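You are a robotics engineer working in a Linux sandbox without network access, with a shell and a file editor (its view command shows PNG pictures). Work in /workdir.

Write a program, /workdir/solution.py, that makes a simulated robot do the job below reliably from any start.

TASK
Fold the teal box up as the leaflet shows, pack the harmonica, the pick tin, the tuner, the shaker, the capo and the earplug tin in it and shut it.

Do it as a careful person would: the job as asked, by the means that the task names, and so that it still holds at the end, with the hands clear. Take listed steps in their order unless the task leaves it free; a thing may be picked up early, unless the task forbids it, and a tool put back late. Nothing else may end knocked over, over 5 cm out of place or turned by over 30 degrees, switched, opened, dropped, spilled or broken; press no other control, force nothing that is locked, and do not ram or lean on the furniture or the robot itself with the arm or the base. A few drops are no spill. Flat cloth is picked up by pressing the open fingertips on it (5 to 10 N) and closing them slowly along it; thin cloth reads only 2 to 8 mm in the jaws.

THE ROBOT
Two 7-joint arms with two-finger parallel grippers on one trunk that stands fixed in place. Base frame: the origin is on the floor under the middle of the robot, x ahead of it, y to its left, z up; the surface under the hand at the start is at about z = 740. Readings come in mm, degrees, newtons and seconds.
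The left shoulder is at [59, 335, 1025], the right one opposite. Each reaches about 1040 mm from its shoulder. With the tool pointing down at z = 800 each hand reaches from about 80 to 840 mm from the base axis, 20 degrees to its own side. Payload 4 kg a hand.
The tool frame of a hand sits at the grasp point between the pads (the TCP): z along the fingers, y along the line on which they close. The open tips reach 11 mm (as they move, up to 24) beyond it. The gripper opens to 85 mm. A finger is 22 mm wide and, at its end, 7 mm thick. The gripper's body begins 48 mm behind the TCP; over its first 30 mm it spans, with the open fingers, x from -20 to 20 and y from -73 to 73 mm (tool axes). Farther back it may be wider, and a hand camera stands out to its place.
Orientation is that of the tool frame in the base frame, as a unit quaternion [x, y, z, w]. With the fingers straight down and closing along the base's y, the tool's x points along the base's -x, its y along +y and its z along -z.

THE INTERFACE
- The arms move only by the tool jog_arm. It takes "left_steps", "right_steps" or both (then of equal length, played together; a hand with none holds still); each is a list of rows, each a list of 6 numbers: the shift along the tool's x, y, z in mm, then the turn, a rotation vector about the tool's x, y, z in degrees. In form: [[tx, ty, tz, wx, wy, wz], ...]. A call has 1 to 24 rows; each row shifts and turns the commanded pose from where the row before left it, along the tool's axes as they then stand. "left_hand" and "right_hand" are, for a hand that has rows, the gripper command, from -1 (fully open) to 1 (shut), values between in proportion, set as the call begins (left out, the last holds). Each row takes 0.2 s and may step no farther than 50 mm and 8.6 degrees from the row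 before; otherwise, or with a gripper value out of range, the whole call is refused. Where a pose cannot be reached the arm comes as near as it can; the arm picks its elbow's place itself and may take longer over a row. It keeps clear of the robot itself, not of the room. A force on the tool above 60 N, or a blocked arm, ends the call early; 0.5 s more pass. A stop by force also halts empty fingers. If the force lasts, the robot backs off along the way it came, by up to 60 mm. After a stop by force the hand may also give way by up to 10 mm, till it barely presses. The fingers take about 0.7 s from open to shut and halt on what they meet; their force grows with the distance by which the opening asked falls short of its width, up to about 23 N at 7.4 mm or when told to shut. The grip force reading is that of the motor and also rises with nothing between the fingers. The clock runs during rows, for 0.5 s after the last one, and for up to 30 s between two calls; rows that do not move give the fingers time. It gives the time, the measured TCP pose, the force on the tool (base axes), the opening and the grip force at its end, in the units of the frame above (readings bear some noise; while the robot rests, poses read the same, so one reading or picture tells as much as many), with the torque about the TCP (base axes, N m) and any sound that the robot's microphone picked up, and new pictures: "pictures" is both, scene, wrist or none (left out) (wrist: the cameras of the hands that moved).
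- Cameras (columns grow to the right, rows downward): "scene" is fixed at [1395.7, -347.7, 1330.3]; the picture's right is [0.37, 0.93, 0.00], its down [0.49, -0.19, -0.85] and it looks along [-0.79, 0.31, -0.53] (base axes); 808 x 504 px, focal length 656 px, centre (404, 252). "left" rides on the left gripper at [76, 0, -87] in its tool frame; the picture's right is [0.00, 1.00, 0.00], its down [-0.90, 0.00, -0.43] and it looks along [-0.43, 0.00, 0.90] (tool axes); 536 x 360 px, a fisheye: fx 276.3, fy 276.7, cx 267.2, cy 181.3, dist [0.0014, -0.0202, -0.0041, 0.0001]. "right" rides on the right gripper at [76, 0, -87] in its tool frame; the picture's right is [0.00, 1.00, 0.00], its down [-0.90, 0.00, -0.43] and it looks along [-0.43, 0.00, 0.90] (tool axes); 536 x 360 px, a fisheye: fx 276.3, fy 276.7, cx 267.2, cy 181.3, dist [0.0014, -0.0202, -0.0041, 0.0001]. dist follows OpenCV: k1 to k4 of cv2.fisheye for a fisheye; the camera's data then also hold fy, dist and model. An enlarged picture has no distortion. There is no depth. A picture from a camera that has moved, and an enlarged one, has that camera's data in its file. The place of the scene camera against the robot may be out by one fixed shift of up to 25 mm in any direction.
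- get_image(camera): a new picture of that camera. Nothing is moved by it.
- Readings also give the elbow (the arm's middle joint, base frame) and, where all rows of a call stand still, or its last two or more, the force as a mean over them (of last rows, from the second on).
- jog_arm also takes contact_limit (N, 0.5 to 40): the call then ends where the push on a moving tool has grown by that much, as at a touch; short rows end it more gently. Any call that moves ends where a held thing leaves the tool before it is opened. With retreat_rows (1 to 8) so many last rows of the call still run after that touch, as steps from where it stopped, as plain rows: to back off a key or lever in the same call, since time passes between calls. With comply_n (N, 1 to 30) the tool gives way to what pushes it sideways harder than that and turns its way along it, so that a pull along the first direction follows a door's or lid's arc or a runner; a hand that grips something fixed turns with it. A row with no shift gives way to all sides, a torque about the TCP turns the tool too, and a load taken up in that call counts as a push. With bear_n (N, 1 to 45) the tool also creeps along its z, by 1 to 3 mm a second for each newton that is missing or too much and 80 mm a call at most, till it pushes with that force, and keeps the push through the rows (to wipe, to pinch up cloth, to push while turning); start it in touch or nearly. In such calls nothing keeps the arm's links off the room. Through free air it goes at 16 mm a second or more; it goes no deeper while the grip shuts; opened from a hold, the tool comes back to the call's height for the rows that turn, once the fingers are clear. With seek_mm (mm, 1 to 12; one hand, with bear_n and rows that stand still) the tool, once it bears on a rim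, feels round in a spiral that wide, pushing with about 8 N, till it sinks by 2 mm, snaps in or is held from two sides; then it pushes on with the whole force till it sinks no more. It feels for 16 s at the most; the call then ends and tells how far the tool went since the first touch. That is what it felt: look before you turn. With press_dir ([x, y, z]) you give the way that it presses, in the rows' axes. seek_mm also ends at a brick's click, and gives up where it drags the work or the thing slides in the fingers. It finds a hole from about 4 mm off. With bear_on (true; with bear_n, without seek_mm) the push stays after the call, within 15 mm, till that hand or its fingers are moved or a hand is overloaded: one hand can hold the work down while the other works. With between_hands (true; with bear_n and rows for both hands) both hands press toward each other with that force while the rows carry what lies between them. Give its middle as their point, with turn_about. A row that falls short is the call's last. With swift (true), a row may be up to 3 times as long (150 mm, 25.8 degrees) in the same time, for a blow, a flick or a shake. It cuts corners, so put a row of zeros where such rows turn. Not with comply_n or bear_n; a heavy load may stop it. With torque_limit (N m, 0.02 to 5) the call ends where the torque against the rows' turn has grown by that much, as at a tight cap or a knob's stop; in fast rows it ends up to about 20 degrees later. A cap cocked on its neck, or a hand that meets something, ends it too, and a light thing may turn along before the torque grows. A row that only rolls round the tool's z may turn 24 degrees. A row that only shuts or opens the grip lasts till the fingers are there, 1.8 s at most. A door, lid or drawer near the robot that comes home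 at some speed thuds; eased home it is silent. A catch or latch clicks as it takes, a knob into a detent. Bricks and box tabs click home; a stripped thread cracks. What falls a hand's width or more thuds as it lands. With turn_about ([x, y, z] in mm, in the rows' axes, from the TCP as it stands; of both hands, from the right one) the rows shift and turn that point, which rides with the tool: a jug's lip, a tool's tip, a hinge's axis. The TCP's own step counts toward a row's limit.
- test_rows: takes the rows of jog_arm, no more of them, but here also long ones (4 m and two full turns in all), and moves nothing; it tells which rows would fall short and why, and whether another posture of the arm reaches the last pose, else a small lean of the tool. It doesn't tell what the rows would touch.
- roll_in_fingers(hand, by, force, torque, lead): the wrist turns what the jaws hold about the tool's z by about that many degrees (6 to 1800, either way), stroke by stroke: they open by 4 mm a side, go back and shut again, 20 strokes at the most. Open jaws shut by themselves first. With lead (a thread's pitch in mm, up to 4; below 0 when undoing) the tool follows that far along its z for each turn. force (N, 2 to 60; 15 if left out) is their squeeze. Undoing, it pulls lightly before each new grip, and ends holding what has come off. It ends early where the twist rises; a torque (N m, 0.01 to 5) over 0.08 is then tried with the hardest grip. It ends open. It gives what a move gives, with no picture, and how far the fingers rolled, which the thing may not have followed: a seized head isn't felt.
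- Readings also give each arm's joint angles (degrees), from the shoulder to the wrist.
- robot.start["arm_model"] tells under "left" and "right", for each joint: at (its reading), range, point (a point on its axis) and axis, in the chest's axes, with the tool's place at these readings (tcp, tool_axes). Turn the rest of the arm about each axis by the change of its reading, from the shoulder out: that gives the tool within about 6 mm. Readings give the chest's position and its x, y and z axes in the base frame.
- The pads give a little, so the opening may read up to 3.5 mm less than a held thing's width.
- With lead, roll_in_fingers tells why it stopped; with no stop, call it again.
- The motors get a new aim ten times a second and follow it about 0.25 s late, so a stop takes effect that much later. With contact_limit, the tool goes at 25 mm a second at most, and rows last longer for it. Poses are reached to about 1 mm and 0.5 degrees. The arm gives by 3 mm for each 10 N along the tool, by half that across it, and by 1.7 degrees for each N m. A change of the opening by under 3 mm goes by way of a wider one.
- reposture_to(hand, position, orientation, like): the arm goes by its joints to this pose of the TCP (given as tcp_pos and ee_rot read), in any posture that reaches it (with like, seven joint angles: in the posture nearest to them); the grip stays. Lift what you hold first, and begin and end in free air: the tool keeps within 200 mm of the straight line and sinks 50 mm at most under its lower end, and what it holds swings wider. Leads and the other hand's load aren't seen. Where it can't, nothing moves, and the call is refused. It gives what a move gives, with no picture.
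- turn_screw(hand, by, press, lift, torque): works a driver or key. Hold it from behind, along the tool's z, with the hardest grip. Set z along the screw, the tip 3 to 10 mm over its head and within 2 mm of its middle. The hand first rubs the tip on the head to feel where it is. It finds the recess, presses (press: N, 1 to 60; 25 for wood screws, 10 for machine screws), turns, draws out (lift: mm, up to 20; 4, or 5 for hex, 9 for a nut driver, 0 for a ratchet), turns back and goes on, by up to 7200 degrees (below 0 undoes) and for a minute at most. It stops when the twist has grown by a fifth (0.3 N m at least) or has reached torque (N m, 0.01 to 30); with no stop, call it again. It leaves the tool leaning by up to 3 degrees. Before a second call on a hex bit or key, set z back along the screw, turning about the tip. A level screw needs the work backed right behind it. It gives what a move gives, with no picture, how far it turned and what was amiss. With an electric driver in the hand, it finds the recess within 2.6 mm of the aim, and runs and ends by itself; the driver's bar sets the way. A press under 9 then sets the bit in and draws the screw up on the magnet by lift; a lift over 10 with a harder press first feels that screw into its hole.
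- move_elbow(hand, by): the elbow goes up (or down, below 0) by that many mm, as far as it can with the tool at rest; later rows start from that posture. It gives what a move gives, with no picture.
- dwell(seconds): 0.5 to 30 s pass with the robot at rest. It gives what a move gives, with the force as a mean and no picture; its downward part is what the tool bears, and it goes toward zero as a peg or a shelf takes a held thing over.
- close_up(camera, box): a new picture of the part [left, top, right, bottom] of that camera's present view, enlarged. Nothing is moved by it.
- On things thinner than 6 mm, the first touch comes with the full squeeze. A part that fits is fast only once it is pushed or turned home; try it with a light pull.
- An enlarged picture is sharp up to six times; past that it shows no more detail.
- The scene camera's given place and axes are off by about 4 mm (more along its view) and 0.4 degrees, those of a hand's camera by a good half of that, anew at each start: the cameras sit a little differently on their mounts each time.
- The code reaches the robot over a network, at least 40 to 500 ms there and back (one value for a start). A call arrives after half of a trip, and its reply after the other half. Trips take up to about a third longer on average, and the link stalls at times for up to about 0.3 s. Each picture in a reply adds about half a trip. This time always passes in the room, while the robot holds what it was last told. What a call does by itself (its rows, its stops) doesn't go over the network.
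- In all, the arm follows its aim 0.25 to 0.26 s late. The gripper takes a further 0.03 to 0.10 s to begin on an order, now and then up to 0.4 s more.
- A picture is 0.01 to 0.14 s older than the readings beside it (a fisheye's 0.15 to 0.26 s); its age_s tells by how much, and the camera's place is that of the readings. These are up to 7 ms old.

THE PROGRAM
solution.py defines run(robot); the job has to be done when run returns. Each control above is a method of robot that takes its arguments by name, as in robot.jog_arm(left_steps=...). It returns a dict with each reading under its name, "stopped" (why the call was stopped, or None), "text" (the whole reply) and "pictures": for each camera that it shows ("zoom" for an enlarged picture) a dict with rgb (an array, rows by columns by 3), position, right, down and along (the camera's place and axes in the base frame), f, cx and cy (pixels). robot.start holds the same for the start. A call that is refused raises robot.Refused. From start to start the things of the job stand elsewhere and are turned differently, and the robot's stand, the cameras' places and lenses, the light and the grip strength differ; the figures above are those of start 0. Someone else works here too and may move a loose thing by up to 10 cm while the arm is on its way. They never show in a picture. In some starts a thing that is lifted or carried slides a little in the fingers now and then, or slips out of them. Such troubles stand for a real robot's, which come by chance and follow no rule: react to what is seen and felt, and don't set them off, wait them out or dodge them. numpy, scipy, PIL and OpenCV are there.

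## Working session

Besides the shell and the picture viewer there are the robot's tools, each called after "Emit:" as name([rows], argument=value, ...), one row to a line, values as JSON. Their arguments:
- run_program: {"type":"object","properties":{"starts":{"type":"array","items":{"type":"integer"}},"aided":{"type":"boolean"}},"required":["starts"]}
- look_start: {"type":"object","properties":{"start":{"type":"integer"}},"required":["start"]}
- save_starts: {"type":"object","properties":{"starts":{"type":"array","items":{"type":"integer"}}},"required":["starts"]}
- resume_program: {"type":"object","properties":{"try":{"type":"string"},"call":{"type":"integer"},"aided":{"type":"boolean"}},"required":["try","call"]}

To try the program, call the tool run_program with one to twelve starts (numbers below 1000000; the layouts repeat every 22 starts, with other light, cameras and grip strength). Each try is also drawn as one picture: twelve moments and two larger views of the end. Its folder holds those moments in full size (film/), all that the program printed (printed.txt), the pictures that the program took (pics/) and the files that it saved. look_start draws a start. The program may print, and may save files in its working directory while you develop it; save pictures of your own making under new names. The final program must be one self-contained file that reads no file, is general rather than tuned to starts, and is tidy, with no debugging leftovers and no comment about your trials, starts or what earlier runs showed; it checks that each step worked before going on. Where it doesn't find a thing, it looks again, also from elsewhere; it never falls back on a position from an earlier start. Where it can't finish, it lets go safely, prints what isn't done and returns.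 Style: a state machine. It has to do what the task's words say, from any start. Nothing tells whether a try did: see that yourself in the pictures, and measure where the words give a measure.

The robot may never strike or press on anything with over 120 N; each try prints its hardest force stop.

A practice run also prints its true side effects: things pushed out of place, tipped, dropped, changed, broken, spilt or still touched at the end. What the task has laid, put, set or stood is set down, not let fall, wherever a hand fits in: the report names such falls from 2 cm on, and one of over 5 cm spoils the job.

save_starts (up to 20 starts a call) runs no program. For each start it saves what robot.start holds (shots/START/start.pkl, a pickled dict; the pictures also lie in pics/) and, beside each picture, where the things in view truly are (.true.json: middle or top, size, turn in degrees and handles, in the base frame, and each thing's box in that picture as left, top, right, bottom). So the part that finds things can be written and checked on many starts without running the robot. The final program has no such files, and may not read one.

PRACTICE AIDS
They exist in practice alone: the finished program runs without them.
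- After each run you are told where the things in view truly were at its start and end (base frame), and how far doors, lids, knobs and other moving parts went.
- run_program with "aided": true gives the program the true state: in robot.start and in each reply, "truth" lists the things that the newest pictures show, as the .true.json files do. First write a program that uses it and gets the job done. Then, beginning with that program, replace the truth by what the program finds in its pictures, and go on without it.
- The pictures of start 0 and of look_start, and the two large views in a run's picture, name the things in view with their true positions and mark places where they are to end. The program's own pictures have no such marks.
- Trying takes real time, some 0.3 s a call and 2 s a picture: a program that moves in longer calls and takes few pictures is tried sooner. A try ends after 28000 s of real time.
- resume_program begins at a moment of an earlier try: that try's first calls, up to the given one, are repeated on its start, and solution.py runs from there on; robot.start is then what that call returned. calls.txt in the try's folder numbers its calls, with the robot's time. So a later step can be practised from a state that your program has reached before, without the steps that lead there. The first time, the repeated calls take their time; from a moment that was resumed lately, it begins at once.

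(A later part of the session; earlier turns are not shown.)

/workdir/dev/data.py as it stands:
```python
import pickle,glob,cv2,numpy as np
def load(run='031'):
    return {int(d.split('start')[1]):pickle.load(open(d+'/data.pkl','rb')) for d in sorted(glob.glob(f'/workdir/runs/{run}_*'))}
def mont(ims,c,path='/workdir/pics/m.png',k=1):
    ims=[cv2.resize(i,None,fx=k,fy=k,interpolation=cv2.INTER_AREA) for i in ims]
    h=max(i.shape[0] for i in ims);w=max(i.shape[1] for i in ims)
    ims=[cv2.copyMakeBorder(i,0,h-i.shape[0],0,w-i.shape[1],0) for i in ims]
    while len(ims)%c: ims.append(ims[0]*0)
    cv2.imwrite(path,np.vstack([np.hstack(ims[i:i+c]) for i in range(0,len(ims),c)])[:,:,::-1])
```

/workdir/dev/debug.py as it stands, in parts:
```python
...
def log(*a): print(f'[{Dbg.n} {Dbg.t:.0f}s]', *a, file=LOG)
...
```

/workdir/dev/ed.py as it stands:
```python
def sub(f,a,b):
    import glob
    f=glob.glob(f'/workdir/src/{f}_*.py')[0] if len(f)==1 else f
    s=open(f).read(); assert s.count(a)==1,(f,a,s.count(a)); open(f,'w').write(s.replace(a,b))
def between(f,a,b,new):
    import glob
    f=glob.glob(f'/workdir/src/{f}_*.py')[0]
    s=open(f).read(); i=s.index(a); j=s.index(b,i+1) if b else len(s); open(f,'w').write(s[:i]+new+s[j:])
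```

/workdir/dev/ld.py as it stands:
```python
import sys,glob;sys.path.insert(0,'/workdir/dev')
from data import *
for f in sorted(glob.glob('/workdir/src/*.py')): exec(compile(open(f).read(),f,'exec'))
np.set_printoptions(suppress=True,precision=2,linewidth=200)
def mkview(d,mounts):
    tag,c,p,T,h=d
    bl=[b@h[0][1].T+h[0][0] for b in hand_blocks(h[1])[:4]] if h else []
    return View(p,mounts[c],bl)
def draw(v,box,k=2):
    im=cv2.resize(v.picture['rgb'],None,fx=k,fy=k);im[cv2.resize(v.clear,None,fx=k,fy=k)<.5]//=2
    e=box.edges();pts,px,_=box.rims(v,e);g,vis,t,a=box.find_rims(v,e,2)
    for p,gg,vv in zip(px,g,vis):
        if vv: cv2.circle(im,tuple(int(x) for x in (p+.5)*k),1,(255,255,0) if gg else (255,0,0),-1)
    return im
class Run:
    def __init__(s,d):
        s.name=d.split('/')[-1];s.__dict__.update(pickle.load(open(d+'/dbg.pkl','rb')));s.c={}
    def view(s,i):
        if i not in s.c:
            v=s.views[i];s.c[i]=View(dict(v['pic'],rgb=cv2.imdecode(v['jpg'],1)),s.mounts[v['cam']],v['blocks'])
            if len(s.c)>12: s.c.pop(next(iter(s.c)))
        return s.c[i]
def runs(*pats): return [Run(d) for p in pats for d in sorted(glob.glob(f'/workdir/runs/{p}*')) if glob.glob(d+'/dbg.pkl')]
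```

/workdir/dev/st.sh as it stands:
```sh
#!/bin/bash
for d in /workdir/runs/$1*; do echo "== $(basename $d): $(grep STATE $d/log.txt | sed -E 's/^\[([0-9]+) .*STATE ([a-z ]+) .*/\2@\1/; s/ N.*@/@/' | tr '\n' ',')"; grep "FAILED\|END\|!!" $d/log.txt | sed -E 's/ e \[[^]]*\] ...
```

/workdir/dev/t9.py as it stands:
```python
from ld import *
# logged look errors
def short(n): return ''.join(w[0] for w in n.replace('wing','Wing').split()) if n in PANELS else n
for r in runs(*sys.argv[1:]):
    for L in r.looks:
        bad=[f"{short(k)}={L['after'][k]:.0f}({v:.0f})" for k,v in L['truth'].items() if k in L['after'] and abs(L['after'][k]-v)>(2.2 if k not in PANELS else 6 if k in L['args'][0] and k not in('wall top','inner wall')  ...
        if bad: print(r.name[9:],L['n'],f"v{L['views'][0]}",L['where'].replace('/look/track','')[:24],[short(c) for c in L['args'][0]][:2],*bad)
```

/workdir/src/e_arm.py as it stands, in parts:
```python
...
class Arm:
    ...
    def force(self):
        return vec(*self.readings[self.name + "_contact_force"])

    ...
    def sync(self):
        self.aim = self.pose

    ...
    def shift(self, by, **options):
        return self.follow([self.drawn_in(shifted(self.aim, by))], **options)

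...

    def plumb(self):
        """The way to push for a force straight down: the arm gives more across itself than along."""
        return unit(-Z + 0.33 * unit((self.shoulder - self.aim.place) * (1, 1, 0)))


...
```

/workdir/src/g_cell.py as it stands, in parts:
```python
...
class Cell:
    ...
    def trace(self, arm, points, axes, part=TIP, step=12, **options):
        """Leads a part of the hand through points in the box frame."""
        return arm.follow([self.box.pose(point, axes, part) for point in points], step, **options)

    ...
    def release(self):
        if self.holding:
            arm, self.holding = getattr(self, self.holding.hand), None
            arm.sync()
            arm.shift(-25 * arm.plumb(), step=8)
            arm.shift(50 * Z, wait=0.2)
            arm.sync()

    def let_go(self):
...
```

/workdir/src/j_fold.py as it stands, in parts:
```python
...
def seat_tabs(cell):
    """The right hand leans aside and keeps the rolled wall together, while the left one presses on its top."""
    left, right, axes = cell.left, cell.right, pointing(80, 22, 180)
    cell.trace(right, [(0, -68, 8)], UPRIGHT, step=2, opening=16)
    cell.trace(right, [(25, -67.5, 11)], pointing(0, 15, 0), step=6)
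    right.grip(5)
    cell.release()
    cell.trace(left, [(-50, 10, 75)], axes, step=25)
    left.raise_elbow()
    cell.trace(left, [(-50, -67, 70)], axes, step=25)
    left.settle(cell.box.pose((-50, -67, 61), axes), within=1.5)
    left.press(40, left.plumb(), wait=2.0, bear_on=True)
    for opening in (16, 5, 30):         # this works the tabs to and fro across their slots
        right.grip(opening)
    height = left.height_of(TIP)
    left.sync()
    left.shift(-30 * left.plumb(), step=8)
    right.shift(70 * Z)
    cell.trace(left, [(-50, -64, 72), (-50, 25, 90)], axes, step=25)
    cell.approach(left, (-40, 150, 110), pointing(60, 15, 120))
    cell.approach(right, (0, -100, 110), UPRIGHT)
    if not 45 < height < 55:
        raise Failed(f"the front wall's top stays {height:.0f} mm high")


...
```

```bash
cd /workdir; for s in 113 120 131; do grep "LOOK" runs/042_start$s/log.txt | sed -E 's/^\[([0-9]+).*LOOK ([a-z_]+).* x=/\1 \2 x=/' | sed -n '12,22p' | tr '\n' ';'; echo; done; grep "seat_tabs" runs/042_start113/log.txt | cut -c1-170
```

```text
191 ears x=533 y=-74;199 ears x=532 y=-74;209 front_wall x=532 y=-74;233 front_wall x=533 y=-72;247 front_wall x=533 y=-72;278 front_wall x=531 y=-14 yaw=-2;286 lid_flaps x=531 y=-14 yaw=-2;301 lid_flaps x=535 y=-15 yaw=-4;317 lid_flaps x=534 y=-17 yaw=-4;334 lid_flaps x=532 y=-16 yaw=-3;348 pack x=531 y=-16 yaw=-3;
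193 ears x=535 y=-74;201 ears x=535 y=-74;210 front_wall x=535 y=-74;233 front_wall x=536 y=-71;247 front_wall x=536 y=-70;279 front_wall x=531 y=-15;287 lid_flaps x=531 y=-15;303 lid_flaps x=535 y=-16;320 clear_again x=536 y=-15;327 lid_flaps x=535 y=-14;343 lid_flaps x=535 y=-14;
179 ears x=531 y=-74;187 ears x=531 y=-74;196 front_wall x=531 y=-75;219 front_wall x=531 y=-72;234 front_wall x=531 y=-71;269 front_wall x=530 y=-27;276 lid_flaps x=530 y=-26;293 lid_flaps x=533 y=-27;308 lid_flaps x=532 y=-29;325 lid_flaps x=531 y=-29;339 pack x=530 y=-28;
[258 473s]   . front_wall/seat_tabs/trace R tip [ -1.5 -69. 6.9] F [-0.4 0.1 0.8] g 16 e [ 344 -227 1316] 
[259 475s]   . front_wall/seat_tabs/trace R tip [ 24.4 -67.9 9.9] F [-0.5 0.1 0. ] g 16 e [ 401 -239 1252] 
[260 476s]   . front_wall/seat_tabs/grip R tip [ 23.5 -68.8 10.6] F [-2.6 -2.1 1.9] g 9 e [ 403 -239 1251] 
[261 478s]   . front_wall/seat_tabs/release/shift L tip [ 0.9 24.9 6.2] F [-0.2 2.3 6. ] g 0 e [ 326 128 1284] 
[262 479s]   . front_wall/seat_tabs/release/shift L tip [ 0.6 23.4 52.6] F [ 1. -0.1 0.1] g 0 e [ 304 133 1307] 
[263 481s]   . front_wall/seat_tabs/trace L tip [-50. 10.4 74.4] F [-0.7 -0.1 0.5] g 0 e [ 132 38 1318] 
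[264 483s]   . front_wall/seat_tabs/raise_elbow  
[265 484s]   . front_wall/seat_tabs/trace L tip [-50.6 -67.9 69.6] F [-0.1 0.6 0. ] g 0 e [ 154 25 1297] 
[266 485s]   . front_wall/seat_tabs/settle L tip [-50.3 -67.5 61.2] F [0.9 0.1 0. ] g 0 e [ 158 21 1297] 
[267 488s]   . front_wall/seat_tabs/press L tip [-51.8 -65.7 50.1] F [-1.2 3. 42.5] g 0 e [ 148 21 1296] !! heard: click, click
[268 489s]   . front_wall/seat_tabs/grip R tip [ 24.4 -67.9 10.4] F [-0.2 1.1 0.2] g 16 e [ 402 -238 1252] 
[269 491s]   . front_wall/seat_tabs/grip R tip [ 23.7 -68.1 10.3] F [-2.8 -1.2 0. ] g 10 e [ 403 -239 1250] 
[270 492s]   . front_wall/seat_tabs/grip R tip [ 24.5 -67.5 10.7] F [ 0.4 -0.1 0.7] g 30 e [ 405 -237 1249] 
[271 493s]   . front_wall/seat_tabs/shift L tip [-51.5 -66. 51. ] F [-1. 1.1 6.5] g 0 e [ 158 19 1294] 
[272 495s]   . front_wall/seat_tabs/shift R tip [ 23.2 -67.7 80.6] F [-0.4 0.1 -0.7] g 30 e [ 380 -244 1284] 
[273 496s]   . front_wall/seat_tabs/trace L tip [-56.9 32.5 62.4] F [-0.2 -0.8 0.5] g 0 e [ 163 63 1333] 
[274 499s]   . front_wall/seat_tabs/approach/travel L tip [-40. 150.4 110.6] F [-0.2 -0.6 -0.5] g 0 e [ 256 260 1391] 
[275 501s]   . front_wall/seat_tabs/approach/travel R tip [ 2. -100.2 109.9] F [ 0. -0.2 -0.5] g 30 e [ 295 -265 1368] 
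```

```bash
cd /workdir; cd dev; python - <<'EOF'
from ed import *
sub('j','''    left.sync()
    left.shift(-30 * left.plumb(), step=8)
    right.shift(70 * Z)
    cell.trace(left, [(-50, -64, 72), (-50, 25, 90)], axes, step=25)
''','''    left.ease_off(25)
    right.shift(70 * Z)
    cell.trace(left, [(-50, 25, 90)], axes, step=25)
''')
sub('g','''            arm, self.holding = getattr(self, self.holding.hand), None
            arm.sync()
            arm.shift(-25 * arm.plumb(), step=8)
            arm.shift(50 * Z, wait=0.2)
            arm.sync()
''','''            arm, self.holding = getattr(self, self.holding.hand), None
            arm.ease_off(50)
''')
sub('e','''    def plumb(self):''','''    def ease_off(self, rise):
        """Ends a downward push, by which the arm has given, and then goes up."""
        self.sync()
        self.shift(-np.clip(0.75 * self.force[2], 8, 35) * self.plumb(), step=8)
        self.shift(rise * Z, wait=0.2)
        self.sync()

    def plumb(self):''')
EOF
cd ..; python dev/t9.py 042 | grep -v "fw=0(\|l=2[89](6\|press_lid" | cut -c1-200; grep "STATE centre" runs/042_start126/log.txt runs/042_start122/log.txt
```

```text
110 549 v153 look_again/track ['bw', 'l'] f=62(51)
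112 246 v75 front_wall ['wt', 'fw'] fw=2(14)
112 291 v81 clear_again/look_again/t ['fw', 'wt'] wt=55(34)
112 299 v87 front_wall/hold [] wt=54(34)
113 526 v149 look_again/track ['bw', 'l'] f=3(50) nW=101(92)
113 536 v158 shut/bring_lid_over/crea [] f=2(50)
113 554 v161 look_again/track ['bw', 'l'] f=4(50) nW=101(92)
113 564 v170 shut/bring_lid_over/crea [] f=2(49)
113 591 v182 shut/bring_lid_over/crea [] f=65(49)
120 320 v84 clear_again/look_again/t ['bw', 'l'] nW=99(92) f=89(0) fW=-10(0)
120 327 v90 lid_flaps/crease/hold [] f=88(0)
120 343 v93 lid_flaps/crease ['fW'] f=87(0)
120 357 v98 pack [] f=87(0)
120 376 v105 pack [] f=87(0)
120 457 v129 pack [] f=87(0)
120 486 v138 pack [] f=88(0)
120 525 v154 shut/bring_lid_over/crea [] f=85(0)
120 546 v163 shut [] y=-19(-16)
120 575 v175 shut [] y=-17(-14)
120 600 v181 look_again/track ['bw', 'l'] f=86(0)
120 610 v190 shut/bring_lid_over/crea [] f=82(0)
120 627 v193 look_again/track ['bw', 'l'] f=79(0)
120 637 v202 shut/bring_lid_over/crea [] f=72(0)
121 201 v63 ears/crease ['nbe'] nfe=100(55)
121 211 v66 front_wall/hold [] nfe=97(55)
121 248 v72 front_wall ['fw'] nfe=95(58)
121 338 v87 lid_flaps/crease ['fW'] y=43(46)
122 646 v180 look_again/track ['bw', 'l'] fbe=45(89) y=-29(-20)
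122 649 v186 shut [] fbe=46(89) y=-27(-20)
122 656 v189 shut/bring_lid_over/hold [] fbe=49(89)
122 700 v198 look_again/track ['bw', 'l'] fbe=33(89) y=-52(-42)
122 703 v204 shut [] fbe=27(89) y=-53(-42)
122 724 v207 look_again/track ['bw', 'l'] nbe=77(88) fbe=44(89) y=-51(-41)
122 727 v213 shut [] fbe=45(89) y=-52(-41)
126 323 v84 clear_again/look_again/t ['bw', 'l'] f=96(0)
126 331 v90 lid_flaps/crease/hold [] f=97(0)
126 349 v93 clear_again/look_again/t ['bw', 'l'] f=96(0)
126 357 v99 lid_flaps/crease/hold [] f=99(0)
126 375 v102 clear_again/look_again/t ['bw', 'l'] f=92(0)
126 383 v108 lid_flaps/crease/hold [] f=95(0)
126 400 v111 lid_flaps/crease ['fW'] f=96(0)
126 414 v116 pack [] f=97(0)
126 433 v123 pack [] f=97(0)
126 471 v134 pack [] f=97(0)
126 506 v145 pack [] f=97(0)
126 534 v154 pack [] f=96(0)
126 554 v161 pack [] f=97(0)
126 568 v167 shut [] f=96(0)
126 575 v170 shut/bring_lid_over/crea [] f=95(0)
126 586 v173 shut/bring_lid_over/crea ['l'] f=95(0)
126 596 v176 shut/bring_lid_over/crea ['l'] f=95(0)
126 606 v179 shut/bring_lid_over/crea ['l'] f=95(0)
126 622 v182 look_again/track ['bw', 'l'] f=94(0)
126 633 v191 shut/bring_lid_over/crea [] f=95(0)
126 644 v194 shut/bring_lid_over/crea ['l'] f=95(0)
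126 655 v197 shut/bring_lid_over/crea ['l'] f=95(0)
126 665 v200 shut/bring_lid_over/crea ['l'] f=95(0)
130 273 v71 front_wall ['fw'] fw=101(89)
130 541 v153 shut/bring_lid_over/crea ['l'] l=27(64)
130 552 v156 shut/bring_lid_over ['l'] l=71(63)
runs/042_start126/log.txt:[77 133s] STATE centre [ 530. -145.    0.]
runs/042_start122/log.txt:[78 135s] STATE centre [500.  15.   0.]
```

```bash
cd /workdir && awk '/STATE shut/{n++} n==1' runs/042_start122/log.txt | sed -E 's/ e \[[^]]*\]//; s/; the commanded.*//' | grep -v "fit " | cut -c1-190 | sed -n '17,48p'
```

```text
[546 814s] LOOK shut/bring_lid_over/crease/look/track v153 ['l'] True q 0.74 0.8s fw=90 wt=90 iw=90 l=28(67) f=52 ns=90 nfe=90 nbe=90 nW=91 fs=90 ffe=90 fbe=89 fW=96 x=512 y=29 yaw=-3
[547 820s]   . shut/bring_lid_over/approach/travel L tip [ 0.7 264.9 141.1] F [ 0. -0.2 -0.5] g 0 
[548 822s]   . shut/bring_lid_over L tip [ -0.9 242.1 44.2] F [-0.2 -0.4 -0.5] g 0 
[549 826s]   . shut/bring_lid_over L tip [ 1.9 134.7 15.1] F [-0.8 5.4 2.5] g 0 
[550 832s]   . shut/bring_lid_over L tip [ 0.1 31.1 74.3] F [0.3 1.6 0.3] g 0 
[551 833s]   . shut/bring_lid_over/shift R tip [ -9.7 -80.6 52. ] F [ 0. -0.2 -0.2] g 0 
[552 834s]   . shut/bring_lid_over/trace R tip [ -5. -119.3 98.2] F [ 0.1 0.4 -0.4] g 0 
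[553 835s]   . shut/bring_lid_over L tip [ 0.9 29.3 71.9] F [-0.5 0.3 2.6] g 0 
[554 838s]   . shut/bring_lid_over/trace R tip [ -3.5 -108.2 137.5] F [ 0.4 -0.2 -0.3] g 45 
[557 838s] LOOK shut/bring_lid_over/look/track v156 ['l'] True q 0.76 1.1s fw=90 wt=90 iw=90 bw=90 l=63 f=52 ns=90 nfe=90 nbe=90 nW=91 fs=90 ffe=90 fbe=90 fW=95 x=512 y=29 yaw=-4
[558 841s]   . shut/tuck_flap/settle R tip [ -5.4 -48.5 107.6] F [-0.5 0.3 -1.3] g 45 
[559 842s]   . shut/tuck_flap/settle R tip [ 0.4 -49.6 119.5] F [0.9 0.5 0.3] g 45 
[560 843s]   . shut/tuck_flap/settle R tip [ -0.1 -49.8 120.6] F [ 0. -0.3 -0.5] g 45 
[561 844s]   . shut/tuck_flap R tip [ -0.3 -49.3 94.5] F [-0.9 -0.3 0. ] g 45 
[562 847s]   . shut/tuck_flap L tip [-0.2 82.5 33.9] F [-0.6 0.4 0.3] g 0 
[563 850s]   . shut/tuck_flap R tip [ 1.9 -25.5 79.9] F [-1.1 -4.2 1.8] g 46 
[564 852s]   . shut/tuck_flap R tip [ 1.3 -31.3 60.1] F [ 1. -3.1 1.8] g 46 
[565 855s]   . shut/tuck_flap R tip [ 2.1 -50.8 66.1] F [-3. 5.2 17.3] g 48 
[566 858s]   . shut/press_lid/trace R tip [ 2.2 -49.4 64.7] F [-5.1 4.2 26.5] g 49 
[567 859s]   . shut/press_lid/shift L tip [ -0.6 112.6 44.5] F [ 0.7 -0.1 0. ] g 0 
[568 861s]   . shut/press_lid/shift R tip [ 2.3 -53.4 66.9] F [ 0.5 -0.1 0.3] g 58 !! stopped in row 6 (right hand): the held thing left the tool
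[569 862s]   . shut/press_lid/shift R tip [ 1.9 -54.4 67.8] F [-0.6 2. 10. ] g 46 
[570 866s]   . shut/press_lid/approach/travel L tip [ 0.5 170. 150.5] F [0.6 0. 0.9] g 0 
[571 868s]   . shut/press_lid/approach/travel R tip [ -3.1 -170.7 146.2] F [0.6 0.2 0.4] g 45 
[572 873s]   . shut/press_lid  
[575 873s] LOOK shut/press_lid/look/track v159 ['l'] True q 0.52 0.9s fw=90 wt=90 iw=90 bw=89(86) l=0(45) f=96(61) ns=90 nfe=90 nbe=91 nW=91(89) fs=90 ffe=90 fbe=89 fW=94 x=508 y=5 yaw=-5
[575 873s] FAILED shut the lid does not stay shut
[576 876s]   . let_go/shift L tip [ -4.1 204.9 189.8] F [ 0.4 -0.3 -0.9] g 0 
[577 877s]   . let_go/shift L tip [ -3.6 203.8 321.4] F [ 0.6 -0.7 0.5] g 0 
[578 878s]   . let_go/grip R tip [ 2.9 -145.8 146.1] F [-0.2 -0.4 0.9] g 55 
[579 880s]   . let_go/shift R tip [ 4.3 -157.3 183. ] F [-0.1 0.1 0. ] g 55 
[580 882s]   . let_go/shift R tip [ 5.3 -157.8 313.2] F [-0. -0.6 -0.7] g 55 
```

```bash
cd /workdir && grep "fit pack.*harmonica\|fit pack v" runs/042_start122/log.txt | cut -c1-170; grep "LOOK pack\|LOOK shut" runs/042_start122/log.txt | sed -E 's/^\[([0-9]+).*LOOK ([a-z_]+).* x=/\1 \2 x=/' | head -9 | tr '\n' ';'; echo; grep "LOOK ears" runs/042_start121/log.txt | cut -c1-190; grep "roll_over" runs/042_start112/log.txt | sed -E 's/ e \[[^]]*\]//; s/; the commanded.*//' | cut -c1-150 | head -16; grep "LOOK front" runs/042_start112/log.txt | cut -c1-200
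```

```text
[348 549s]  fit pack/pick_up/recheck v90 harmonica [294.5  99.5  88.9] 0.67 err [-0.5  0.5] -1 z [740.0, 760.0] tilt 0
[350 551s]  fit pack/pick_up/recheck v91 harmonica [295.   98.5 -90. ] 0.66 err [ 0.  -0.5] 0 z [740.0, 760.0] tilt 0
[359 560s]  fit pack/set_down v95 harmonica [453.8  33.7  89.4] 0.68 err [ 1.8 -0.3] 2 z [772.0, 793.0] tilt 1
[365 569s]  fit pack/set_down/recheck v96 harmonica [446.3  36.6  86.8] 0.75 err [0.3 0.6] 1 z [743.0, 763.0] tilt 0
[524 788s]  fit pack v146 capo [503.2  -7.3  -6.9] 0.77 err [ 0.2 -0.3] 0 z [743.0, 762.0] tilt 0
[524 788s]  fit pack v146 earplug tin [575.9  56.5  86.5] 0.62 err [1.9 1.5] 72 z [743.0, 762.0] tilt 0
[524 788s]  fit pack v146 pick tin [569.6   5.6  86.5] 0.72 err [ 1.6 -0.4] -1 z [743.0, 760.0] tilt 0
[524 788s]  fit pack v146 tuner [530.7  47.   86.5] 0.58 err [-0.3  1. ] 0 z [743.0, 765.0] tilt 0
[524 788s]  fit pack v146 shaker [490.5  54.4  86.5] 0.83 err [-0.5  0.4] -1 z [743.0, 764.0] tilt 0
[524 788s]  fit pack v146 harmonica [431.9  37.6  87.6] 0.69 err [0.9 0.6] 1 z [743.0, 763.0] tilt 0
357 pack x=512 y=31 yaw=-3;376 pack x=509 y=30 yaw=-3;414 pack x=509 y=31 yaw=-4;449 pack x=511 y=31 yaw=-4;493 pack x=512 y=29 yaw=-3;513 pack x=511 y=29 yaw=-4;527 shut x=511 y=29 yaw=-3;535 shut x=511 y=29 yaw=-4;546 shut x=512 y=29 yaw=-3;
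[168 321s] LOOK ears/crease/look/track v51 ['ffe'] True q 0.85 0.5s ns=85 nfe=-7 nbe=-7 fs=81 ffe=89 fbe=-9 x=506 y=17
[176 339s] LOOK ears/crease/look/track v54 ['nfe'] True q 0.88 0.4s ns=95 nfe=94 nbe=-8 fs=80 ffe=89 fbe=-8 x=501 y=31 yaw=-9
[185 354s] LOOK ears/crease/hold/look/track v57 [] True q 0.90 0.2s ns=94 nfe=93 nbe=-7 fs=82(81) ffe=88 fbe=-9 x=499 y=23 yaw=-9
[193 371s] LOOK ears/crease/look/track v60 ['fbe'] True q 0.89 0.4s ns=94 nfe=93 nbe=-7 fs=82 ffe=88 fbe=91 x=499 y=23 yaw=-8
[201 388s] LOOK ears/crease/look/track v63 ['nbe'] True q 0.88 0.5s ns=80 nfe=100(55) nbe=90 fs=82 ffe=88 fbe=91 x=499 y=23 yaw=-8
[263 424s]   . front_wall/roll_over/approach/travel R tip [ -0.7 -128.9 96.6] F [-0.7 -0.4 -0.4] g 46 
[264 425s]   . front_wall/roll_over/settle R tip [ -0.3 -135.3 46.9] F [-0.2 -0.7 -0.6] g 46 
[265 426s]   . front_wall/roll_over/settle R tip [ 0.7 -134. 48.8] F [ 0.3 0.1 -1.1] g 46 
[266 429s]   . front_wall/roll_over R tip [ -0.6 -60. 52.6] F [-1. -3.1 0.7] g 47 
[267 430s]   . front_wall/roll_over R tip [ -1.1 -56.4 44.3] F [ 1.6 -1.3 1.6] g 44 
[268 432s]   . front_wall/roll_over R tip [ 0.3 -57.6 37.2] F [ 0.6 -0.5 3.4] g 40 
[269 433s]   . front_wall/roll_over R tip [ 0.3 -58. 31.5] F [-0.9 0. 3.2] g 36 
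[270 435s]   . front_wall/roll_over R tip [ 0.6 -57.5 24. ] F [0.2 2. 4.1] g 35 
[271 437s]   . front_wall/roll_over R tip [ -0.5 -56.8 3.4] F [-2.9 -0.8 0.5] g 43 
[272 438s]   . front_wall/roll_over R tip [ -0.4 -57.4 3.5] F [-0.4 3.8 -0.3] g 42 
[273 441s]   . front_wall/roll_over/trace R tip [ -0.4 -58.7 3.6] F [ 1.2 7.6 -5.7] g 41 
[274 445s]   . front_wall/roll_over/trace R tip [ -0.4 -61.2 3.6] F [ 3.2 10.7 -4.5] g 40 
[300 497s]   . front_wall/roll_over/approach/travel R tip [ -0.4 -128.2 99.9] F [0.5 0.3 1. ] g 46 
[301 499s]   . front_wall/roll_over/settle R tip [ -0.8 -134.1 50.2] F [-0.5 -0.2 0.9] g 46 
[302 502s]   . front_wall/roll_over R tip [ 0.9 -60.4 52.3] F [ 0.2 -2.2 -0.1] g 47 
[303 503s]   . front_wall/roll_over R tip [ 1.1 -57.4 43. ] F [ 0.5 -2.8 0.6] g 44 
[222 355s] LOOK front_wall/hold/look/track v72 [] True q 0.91 0.2s ns=81 nfe=87 nbe=89 fs=81 ffe=92 fbe=93(90) x=549 y=-68 yaw=13
[246 398s] LOOK front_wall/look/track v75 ['wt', 'fw'] True q 0.93 1.1s fw=2(14) wt=42(33) iw=24(28) ns=85 nfe=88 nbe=89 fs=84 ffe=92 fbe=92(90) x=550 y=-66 yaw=13
[262 418s] LOOK front_wall/look/track v78 ['fw'] True q 0.93 0.6s fw=43 wt=39(33) iw=21(28) ns=86 nfe=88 nbe=89 fs=84 ffe=92 fbe=91 x=549 y=-66 yaw=13
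[299 494s] LOOK front_wall/hold/look/track v87 [] True q 0.85 0.2s fw=47 wt=54(34) iw=43(64) ns=86 nfe=83(88) nbe=89 fs=87(85) ffe=88 fbe=94(90) x=551 y=-69 yaw=13
[331 543s] LOOK front_wall/look/track v90 ['fw'] True q 0.78 4.9s fw=90 wt=92(88) iw=92 ns=90 nfe=87(90) nbe=90 fs=91 ffe=94(90) fbe=91 x=538 y=-19 yaw=12
```

```bash
cd /workdir && f() { awk -v a=$2 -v b=$3 '{n=substr($1,2)+0} n>=a&&n<=b' runs/$1/log.txt | sed -E 's/ e \[[^]]*\]//g; s/; the commanded.*//; s/ +/ /g' | cut -c1-150; }; f 042_start122 450 502 | grep -v "fit\|slide\|rest" | tail -22; echo; f 042_start121 169 176; echo; grep "STATE centre\|LOOK" runs/042_start112/log.txt | sed -E 's/^\[([0-9]+).*LOOK ([a-z_]+).*(\[.*\]) True.* x=/\1 \2 \3 x=/' | head -18 | tr '\n' ';'
```

```text
[450 685s] . pack/set_down/travel L tip [ -9.4 -26.1 36. ] F [-0.5 -0.2 -0.1] g 30 
[452 687s] . pack/set_down L tip [ -7.5 -26.9 12.7] F [0.2 0.4 0. ] g 30 
[453 688s] . pack/set_down L tip [ -8.2 -33.6 9.5] F [-1.3 1.1 3.4] g 30 
[454 689s] . pack/set_down/grip L tip [ -7.9 -33.4 9.7] F [ 1.1 -0.2 0.9] g 36 
[455 691s] . pack/set_down L tip [ -8.7 -24.4 79.6] F [-0.9 -0.1 -0.7] g 36 
[456 692s] . pack/set_down/shift L tip [ -8.6 -24. 104.4] F [0.4 0.7 0.4] g 70 
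[483 737s] . pack/pick_up/travel R tip [186.9 -78.1 67.4] F [-1. -0.2 0.1] g 56 
[485 738s] . pack/pick_up/travel R tip [189.1 -78.1 31.2] F [-0.7 -1.2 -0.6] g 56 
[487 740s] . pack/pick_up/take_hold R tip [186.6 -78.3 4.1] F [-0.1 -0. 0.5] g 56 
[488 742s] . pack/pick_up/take_hold/grip R tip [186.7 -78.2 4.5] F [-0. 0.6 0.1] g 32 
[489 742s] . pack/pick_up/shift R tip [186.8 -78.1 17.3] F [ 0.4 -0.5 0.7] g 32 
[490 746s] . pack/travel R tip [-22. 19.9 67.5] F [-0.4 0.6 0.1] g 32 
[493 746s] LOOK pack/look/track v134 [] True q 0.83 0.2s fw=90 wt=90 iw=90 f=49 ns=90 nfe=90 nbe=91 nW=92 fs=90 ffe=90 fbe=90 fW=97(95) x=512 y=29 yaw
[494 748s] . pack/set_down/travel R tip [-24.4 15.8 37.9] F [ 1.1 -0. -1.3] g 32 
[496 750s] . pack/set_down R tip [-22. 20.4 16.1] F [-0. -1.6 5.4] g 32 
[497 751s] . pack/set_down R tip [-22.8 22. 7.1] F [-1.2 -2. 8.9] g 32 
[498 752s] . pack/set_down/grip R tip [-22.5 21.7 6.8] F [-0.6 0.2 0.4] g 38 
[499 754s] . pack/set_down R tip [-23. 21.8 78.9] F [-0.3 -0.4 1.3] g 38 
[500 755s] . pack/set_down/shift R tip [-24.5 23.8 103.4] F [-0.4 -0.6 -0.7] g 70 

[169 327s] . ears/crease/fold_ear/descend/approach/travel R tip [-136.2 -113.7 25.8] F [-0.5 -0.4 -1. ] g 0 
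[170 328s] . ears/crease/fold_ear/descend/trace R tip [-135.9 -113.4 6.3] F [ 0.7 -0.6 0.5] g 0 
[171 334s] . ears/crease/fold_ear R tip [-65.3 -49. 5.5] F [ -3.6 -28.7 6.3] g 0 
[172 336s] . ears/crease/fold_ear R tip [-65.3 -48.7 5.5] F [ -3.7 -27.9 6.7] g 0 
[173 339s] . ears/crease/fold_ear R tip [ -64. -103.5 89.2] F [-0.1 0.5 -0.6] g 0 
[176 339s] LOOK ears/crease/look/track v54 ['nfe'] True q 0.88 0.4s ns=95 nfe=94 nbe=-8 fs=80 ffe=89 fbe=-8 x=501 y=31 yaw=-9

[71 125s] STATE centre [530. -75.   0.];76 centre [] x=647 y=-48 yaw=13;87 centre [] x=577 y=-66 yaw=9;98 centre [] x=547 y=-74 yaw=5;109 centre [] x=541 y=-75 yaw=3;117 sides [] x=541 y=-75 yaw=3;131 sides ['ns'] x=545 y=-74 yaw=4;140 sides ['ns', 'nfe', 'nbe'] x=546 y=-75 yaw=4;155 sides ['fs'] x=542 y=-75 yaw=4;164 sides ['fs', 'ffe', 'fbe'] x=542 y=-75 yaw=4;172 ears ['ffe'] x=551 y=-60 yaw=13;180 ears ['ffe'] x=552 y=-63 yaw=13;188 ears ['nfe'] x=551 y=-64 yaw=13;197 ears [] x=549 y=-68 yaw=13;205 ears ['fbe'] x=549 y=-68 yaw=13;213 ears ['nbe'] x=549 y=-68 yaw=13;222 front_wall [] x=549 y=-68 yaw=13;246 front_wall ['wt', 'fw'] x=550 y=-66 yaw=13;
```

```bash
cd /workdir && cat > dev/f.sh <<'EOF'
#!/bin/bash
# f.sh RUN from to : compact log lines
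awk -v a=$2 -v b=$3 '{n=substr($1,2)+0} n>=a&&n<=b' /workdir/runs/$1/log.txt | sed -E 's/ e \[[^]]*\]//g; s/; the commanded.*//; s/ +/ /g' | cut -c1-${4:-150}
EOF
chmod +x dev/f.sh; cd dev; python - <<'EOF'
from ld import *
r=runs('042_start122')[0];last=None
for i,v in enumerate(r.views):
    t=v['truth'].get('harmonica')
    if t and t['centre']!=last and v['n']>360: print(v['n'],v['where'][:30],t['centre']);last=t['centre']
EOF
cd ..; dev/f.sh 042_start122 359 365; dev/f.sh 042_start112 165 172; echo; grep -h "ears/crease/fold_ear [LR] tip" runs/04[12]*/log.txt | sed -E 's/.*fold_ear //; s/[][]/ /g' | awk '$5<20{k=$1" "($3>0?"far":"near"); f=sqrt($7*$7+$8*$8); a[k]=a[k]" "sprintf("%.0f/%.0f",f,$5)} END{for(k in a)print k,a[k]}'
```

```text
365 pack/set_down/recheck/view/ini [446.0, 36.0, 753.0]
422 pack/set_down/recheck/view/ini [448.0, 36.0, 753.0]
457 pack/set_down/recheck/view/ini [449.0, 35.0, 753.0]
501 pack/set_down/recheck/view/ini [431.0, 37.0, 753.0]
555 shut/bring_lid_over/look/scene [431.0, 38.0, 753.0]
573 shut/press_lid/look/scene_view [428.0, 15.0, 753.0]
599 shut/bring_lid_over/hold/look/ [428.0, 16.0, 753.0]
610 shut/bring_lid_over/look/scene [429.0, 15.0, 753.0]
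629 shut/press_lid/look/scene_view [424.0, -8.0, 753.0]
665 shut/bring_lid_over/look/scene [424.0, -7.0, 753.0]
683 shut/press_lid/look/scene_view [423.0, -28.0, 753.0]
717 look_again/tour/view/init [423.0, -27.0, 753.0]
[359 560s] fit pack/set_down v95 harmonica [453.8 33.7 89.4] 0.68 err [ 1.8 -0.3] 2 z [772.0, 793.0] tilt 1
[360 563s] . pack/set_down R tip [-57.6 0.8 14.8] F [ 0.3 0.2 -0.1] g 27 
[361 564s] . pack/set_down R tip [-63.1 0.4 9.9] F [-0.9 -0.8 -0.2] g 27 
[362 565s] . pack/set_down/grip R tip [-63.3 0.3 8.5] F [-0.3 -0.4 -0.4] g 33 
[363 568s] . pack/set_down R tip [-58.9 2.8 79.5] F [ 0.9 -0.1 0.2] g 33 
[364 569s] . pack/set_down/shift R tip [-58.6 3.4 104.5] F [-0.2 -0.6 -0.3] g 70 
[365 569s] fit pack/set_down/recheck v96 harmonica [446.3 36.6 86.8] 0.75 err [0.3 0.6] 1 z [743.0, 763.0] tilt 0
[165 260s] . ears/crease/fold_ear/descend/approach/travel R tip [ 134.3 -116.2 28.6] F [-0.4 0. -0.5] g 0 
[166 261s] . ears/crease/fold_ear/descend/trace R tip [ 133.9 -116.2 6.8] F [-0.7 -0.4 -0.5] g 0 
[167 266s] . ears/crease/fold_ear R tip [ 72.4 -54. 6.2] F [ 6. -23.2 -0.3] g 0 
[168 268s] . ears/crease/fold_ear R tip [ 72.7 -53.2 6.1] F [ 8.2 -24. -1.1] g 0 
[169 271s] . ears/crease/fold_ear R tip [ 65.2 -105.1 88.9] F [-0.5 -0.8 -0.4] g 0 
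[172 271s] LOOK ears/crease/look/track v54 ['ffe'] True q 0.90 0.4s ns=85 nfe=-7 nbe=-7 fs=86 ffe=53 fbe=-7 x=551 y=-60 yaw=13

L far  1/9 1/9 1/9 1/9 0/9 1/8 1/10 0/10 1/9 1/9 1/8 1/8 1/8 1/8 0/8 0/8 1/8 1/8 1/9 1/8 1/8 1/8 1/8 1/7 0/9 1/8 1/7 1/7 1/6 1/6 0/8 0/7 1/8 1/8 1/10 0/10 1/8 1/8 0/8 0/8 0/7 1/7 1/6 0/6 0/7 2/7 1/7 1/7
R far  1/7 0/8 0/8 1/8 1/8 1/8 0/9 1/9 1/9 0/9 1/8 1/8 0/8 1/8 0/8 1/8 1/8 1/8 1/9 1/9 0/7 1/7 1/8 0/8 0/7 0/7 1/8 0/8 24/6 25/6 0/9 1/9 0/9 1/9 0/8 1/8 0/8 0/8 0/8 0/8 1/9 1/9 1/9 1/8 1/8 0/8 1/6 1/6 1/9 1/9
L near  1/9 1/9 0/8 1/8 1/7 0/7 1/6 1/6 1/7 1/7 1/9 1/9 0/8 0/8 1/9 1/9 0/8 0/8 1/10 1/10 0/8 0/8 2/8 1/8 1/9 1/9 1/9 0/9 1/8 1/8 1/8 0/8 1/9 1/9 1/9 1/9 0/9 1/9 0/7 1/7 0/7 1/7 0/8 1/8 0/7 1/7 1/8 1/8
R near  1/9 0/9 0/7 1/7 0/9 1/9 2/8 0/8 1/9 1/9 1/8 1/8 1/9 1/9 1/7 0/7 1/8 0/8 0/9 1/9 0/9 0/9 0/8 1/8 1/6 0/6 1/8 0/8 1/9 1/9 1/8 0/8 1/9 1/9 1/9 1/9 1/8 1/8 29/6 28/6 0/9 1/9 0/8 1/8 1/8 0/8 1/8 1/8
```

```bash
cd /workdir/dev; cat t6.py; python t6.py 042_start122 1 2 136 137 138 146
```

```text
from ld import *
# t6.py RUN k cols i j ...
r=runs(sys.argv[1])[0];k=float(sys.argv[2]);ims=[]
for i in sys.argv[4:]:
    v=r.view(int(i));im=v.picture['rgb'].copy();im[v.clear<.5]=im[v.clear<.5]//2+np.uint8([60,0,0]);s=536/im.shape[1]
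    ims.append(cv2.resize(im,None,fx=s,fy=s,interpolation=cv2.INTER_AREA))
mont(ims,int(sys.argv[3]),k=k)
```

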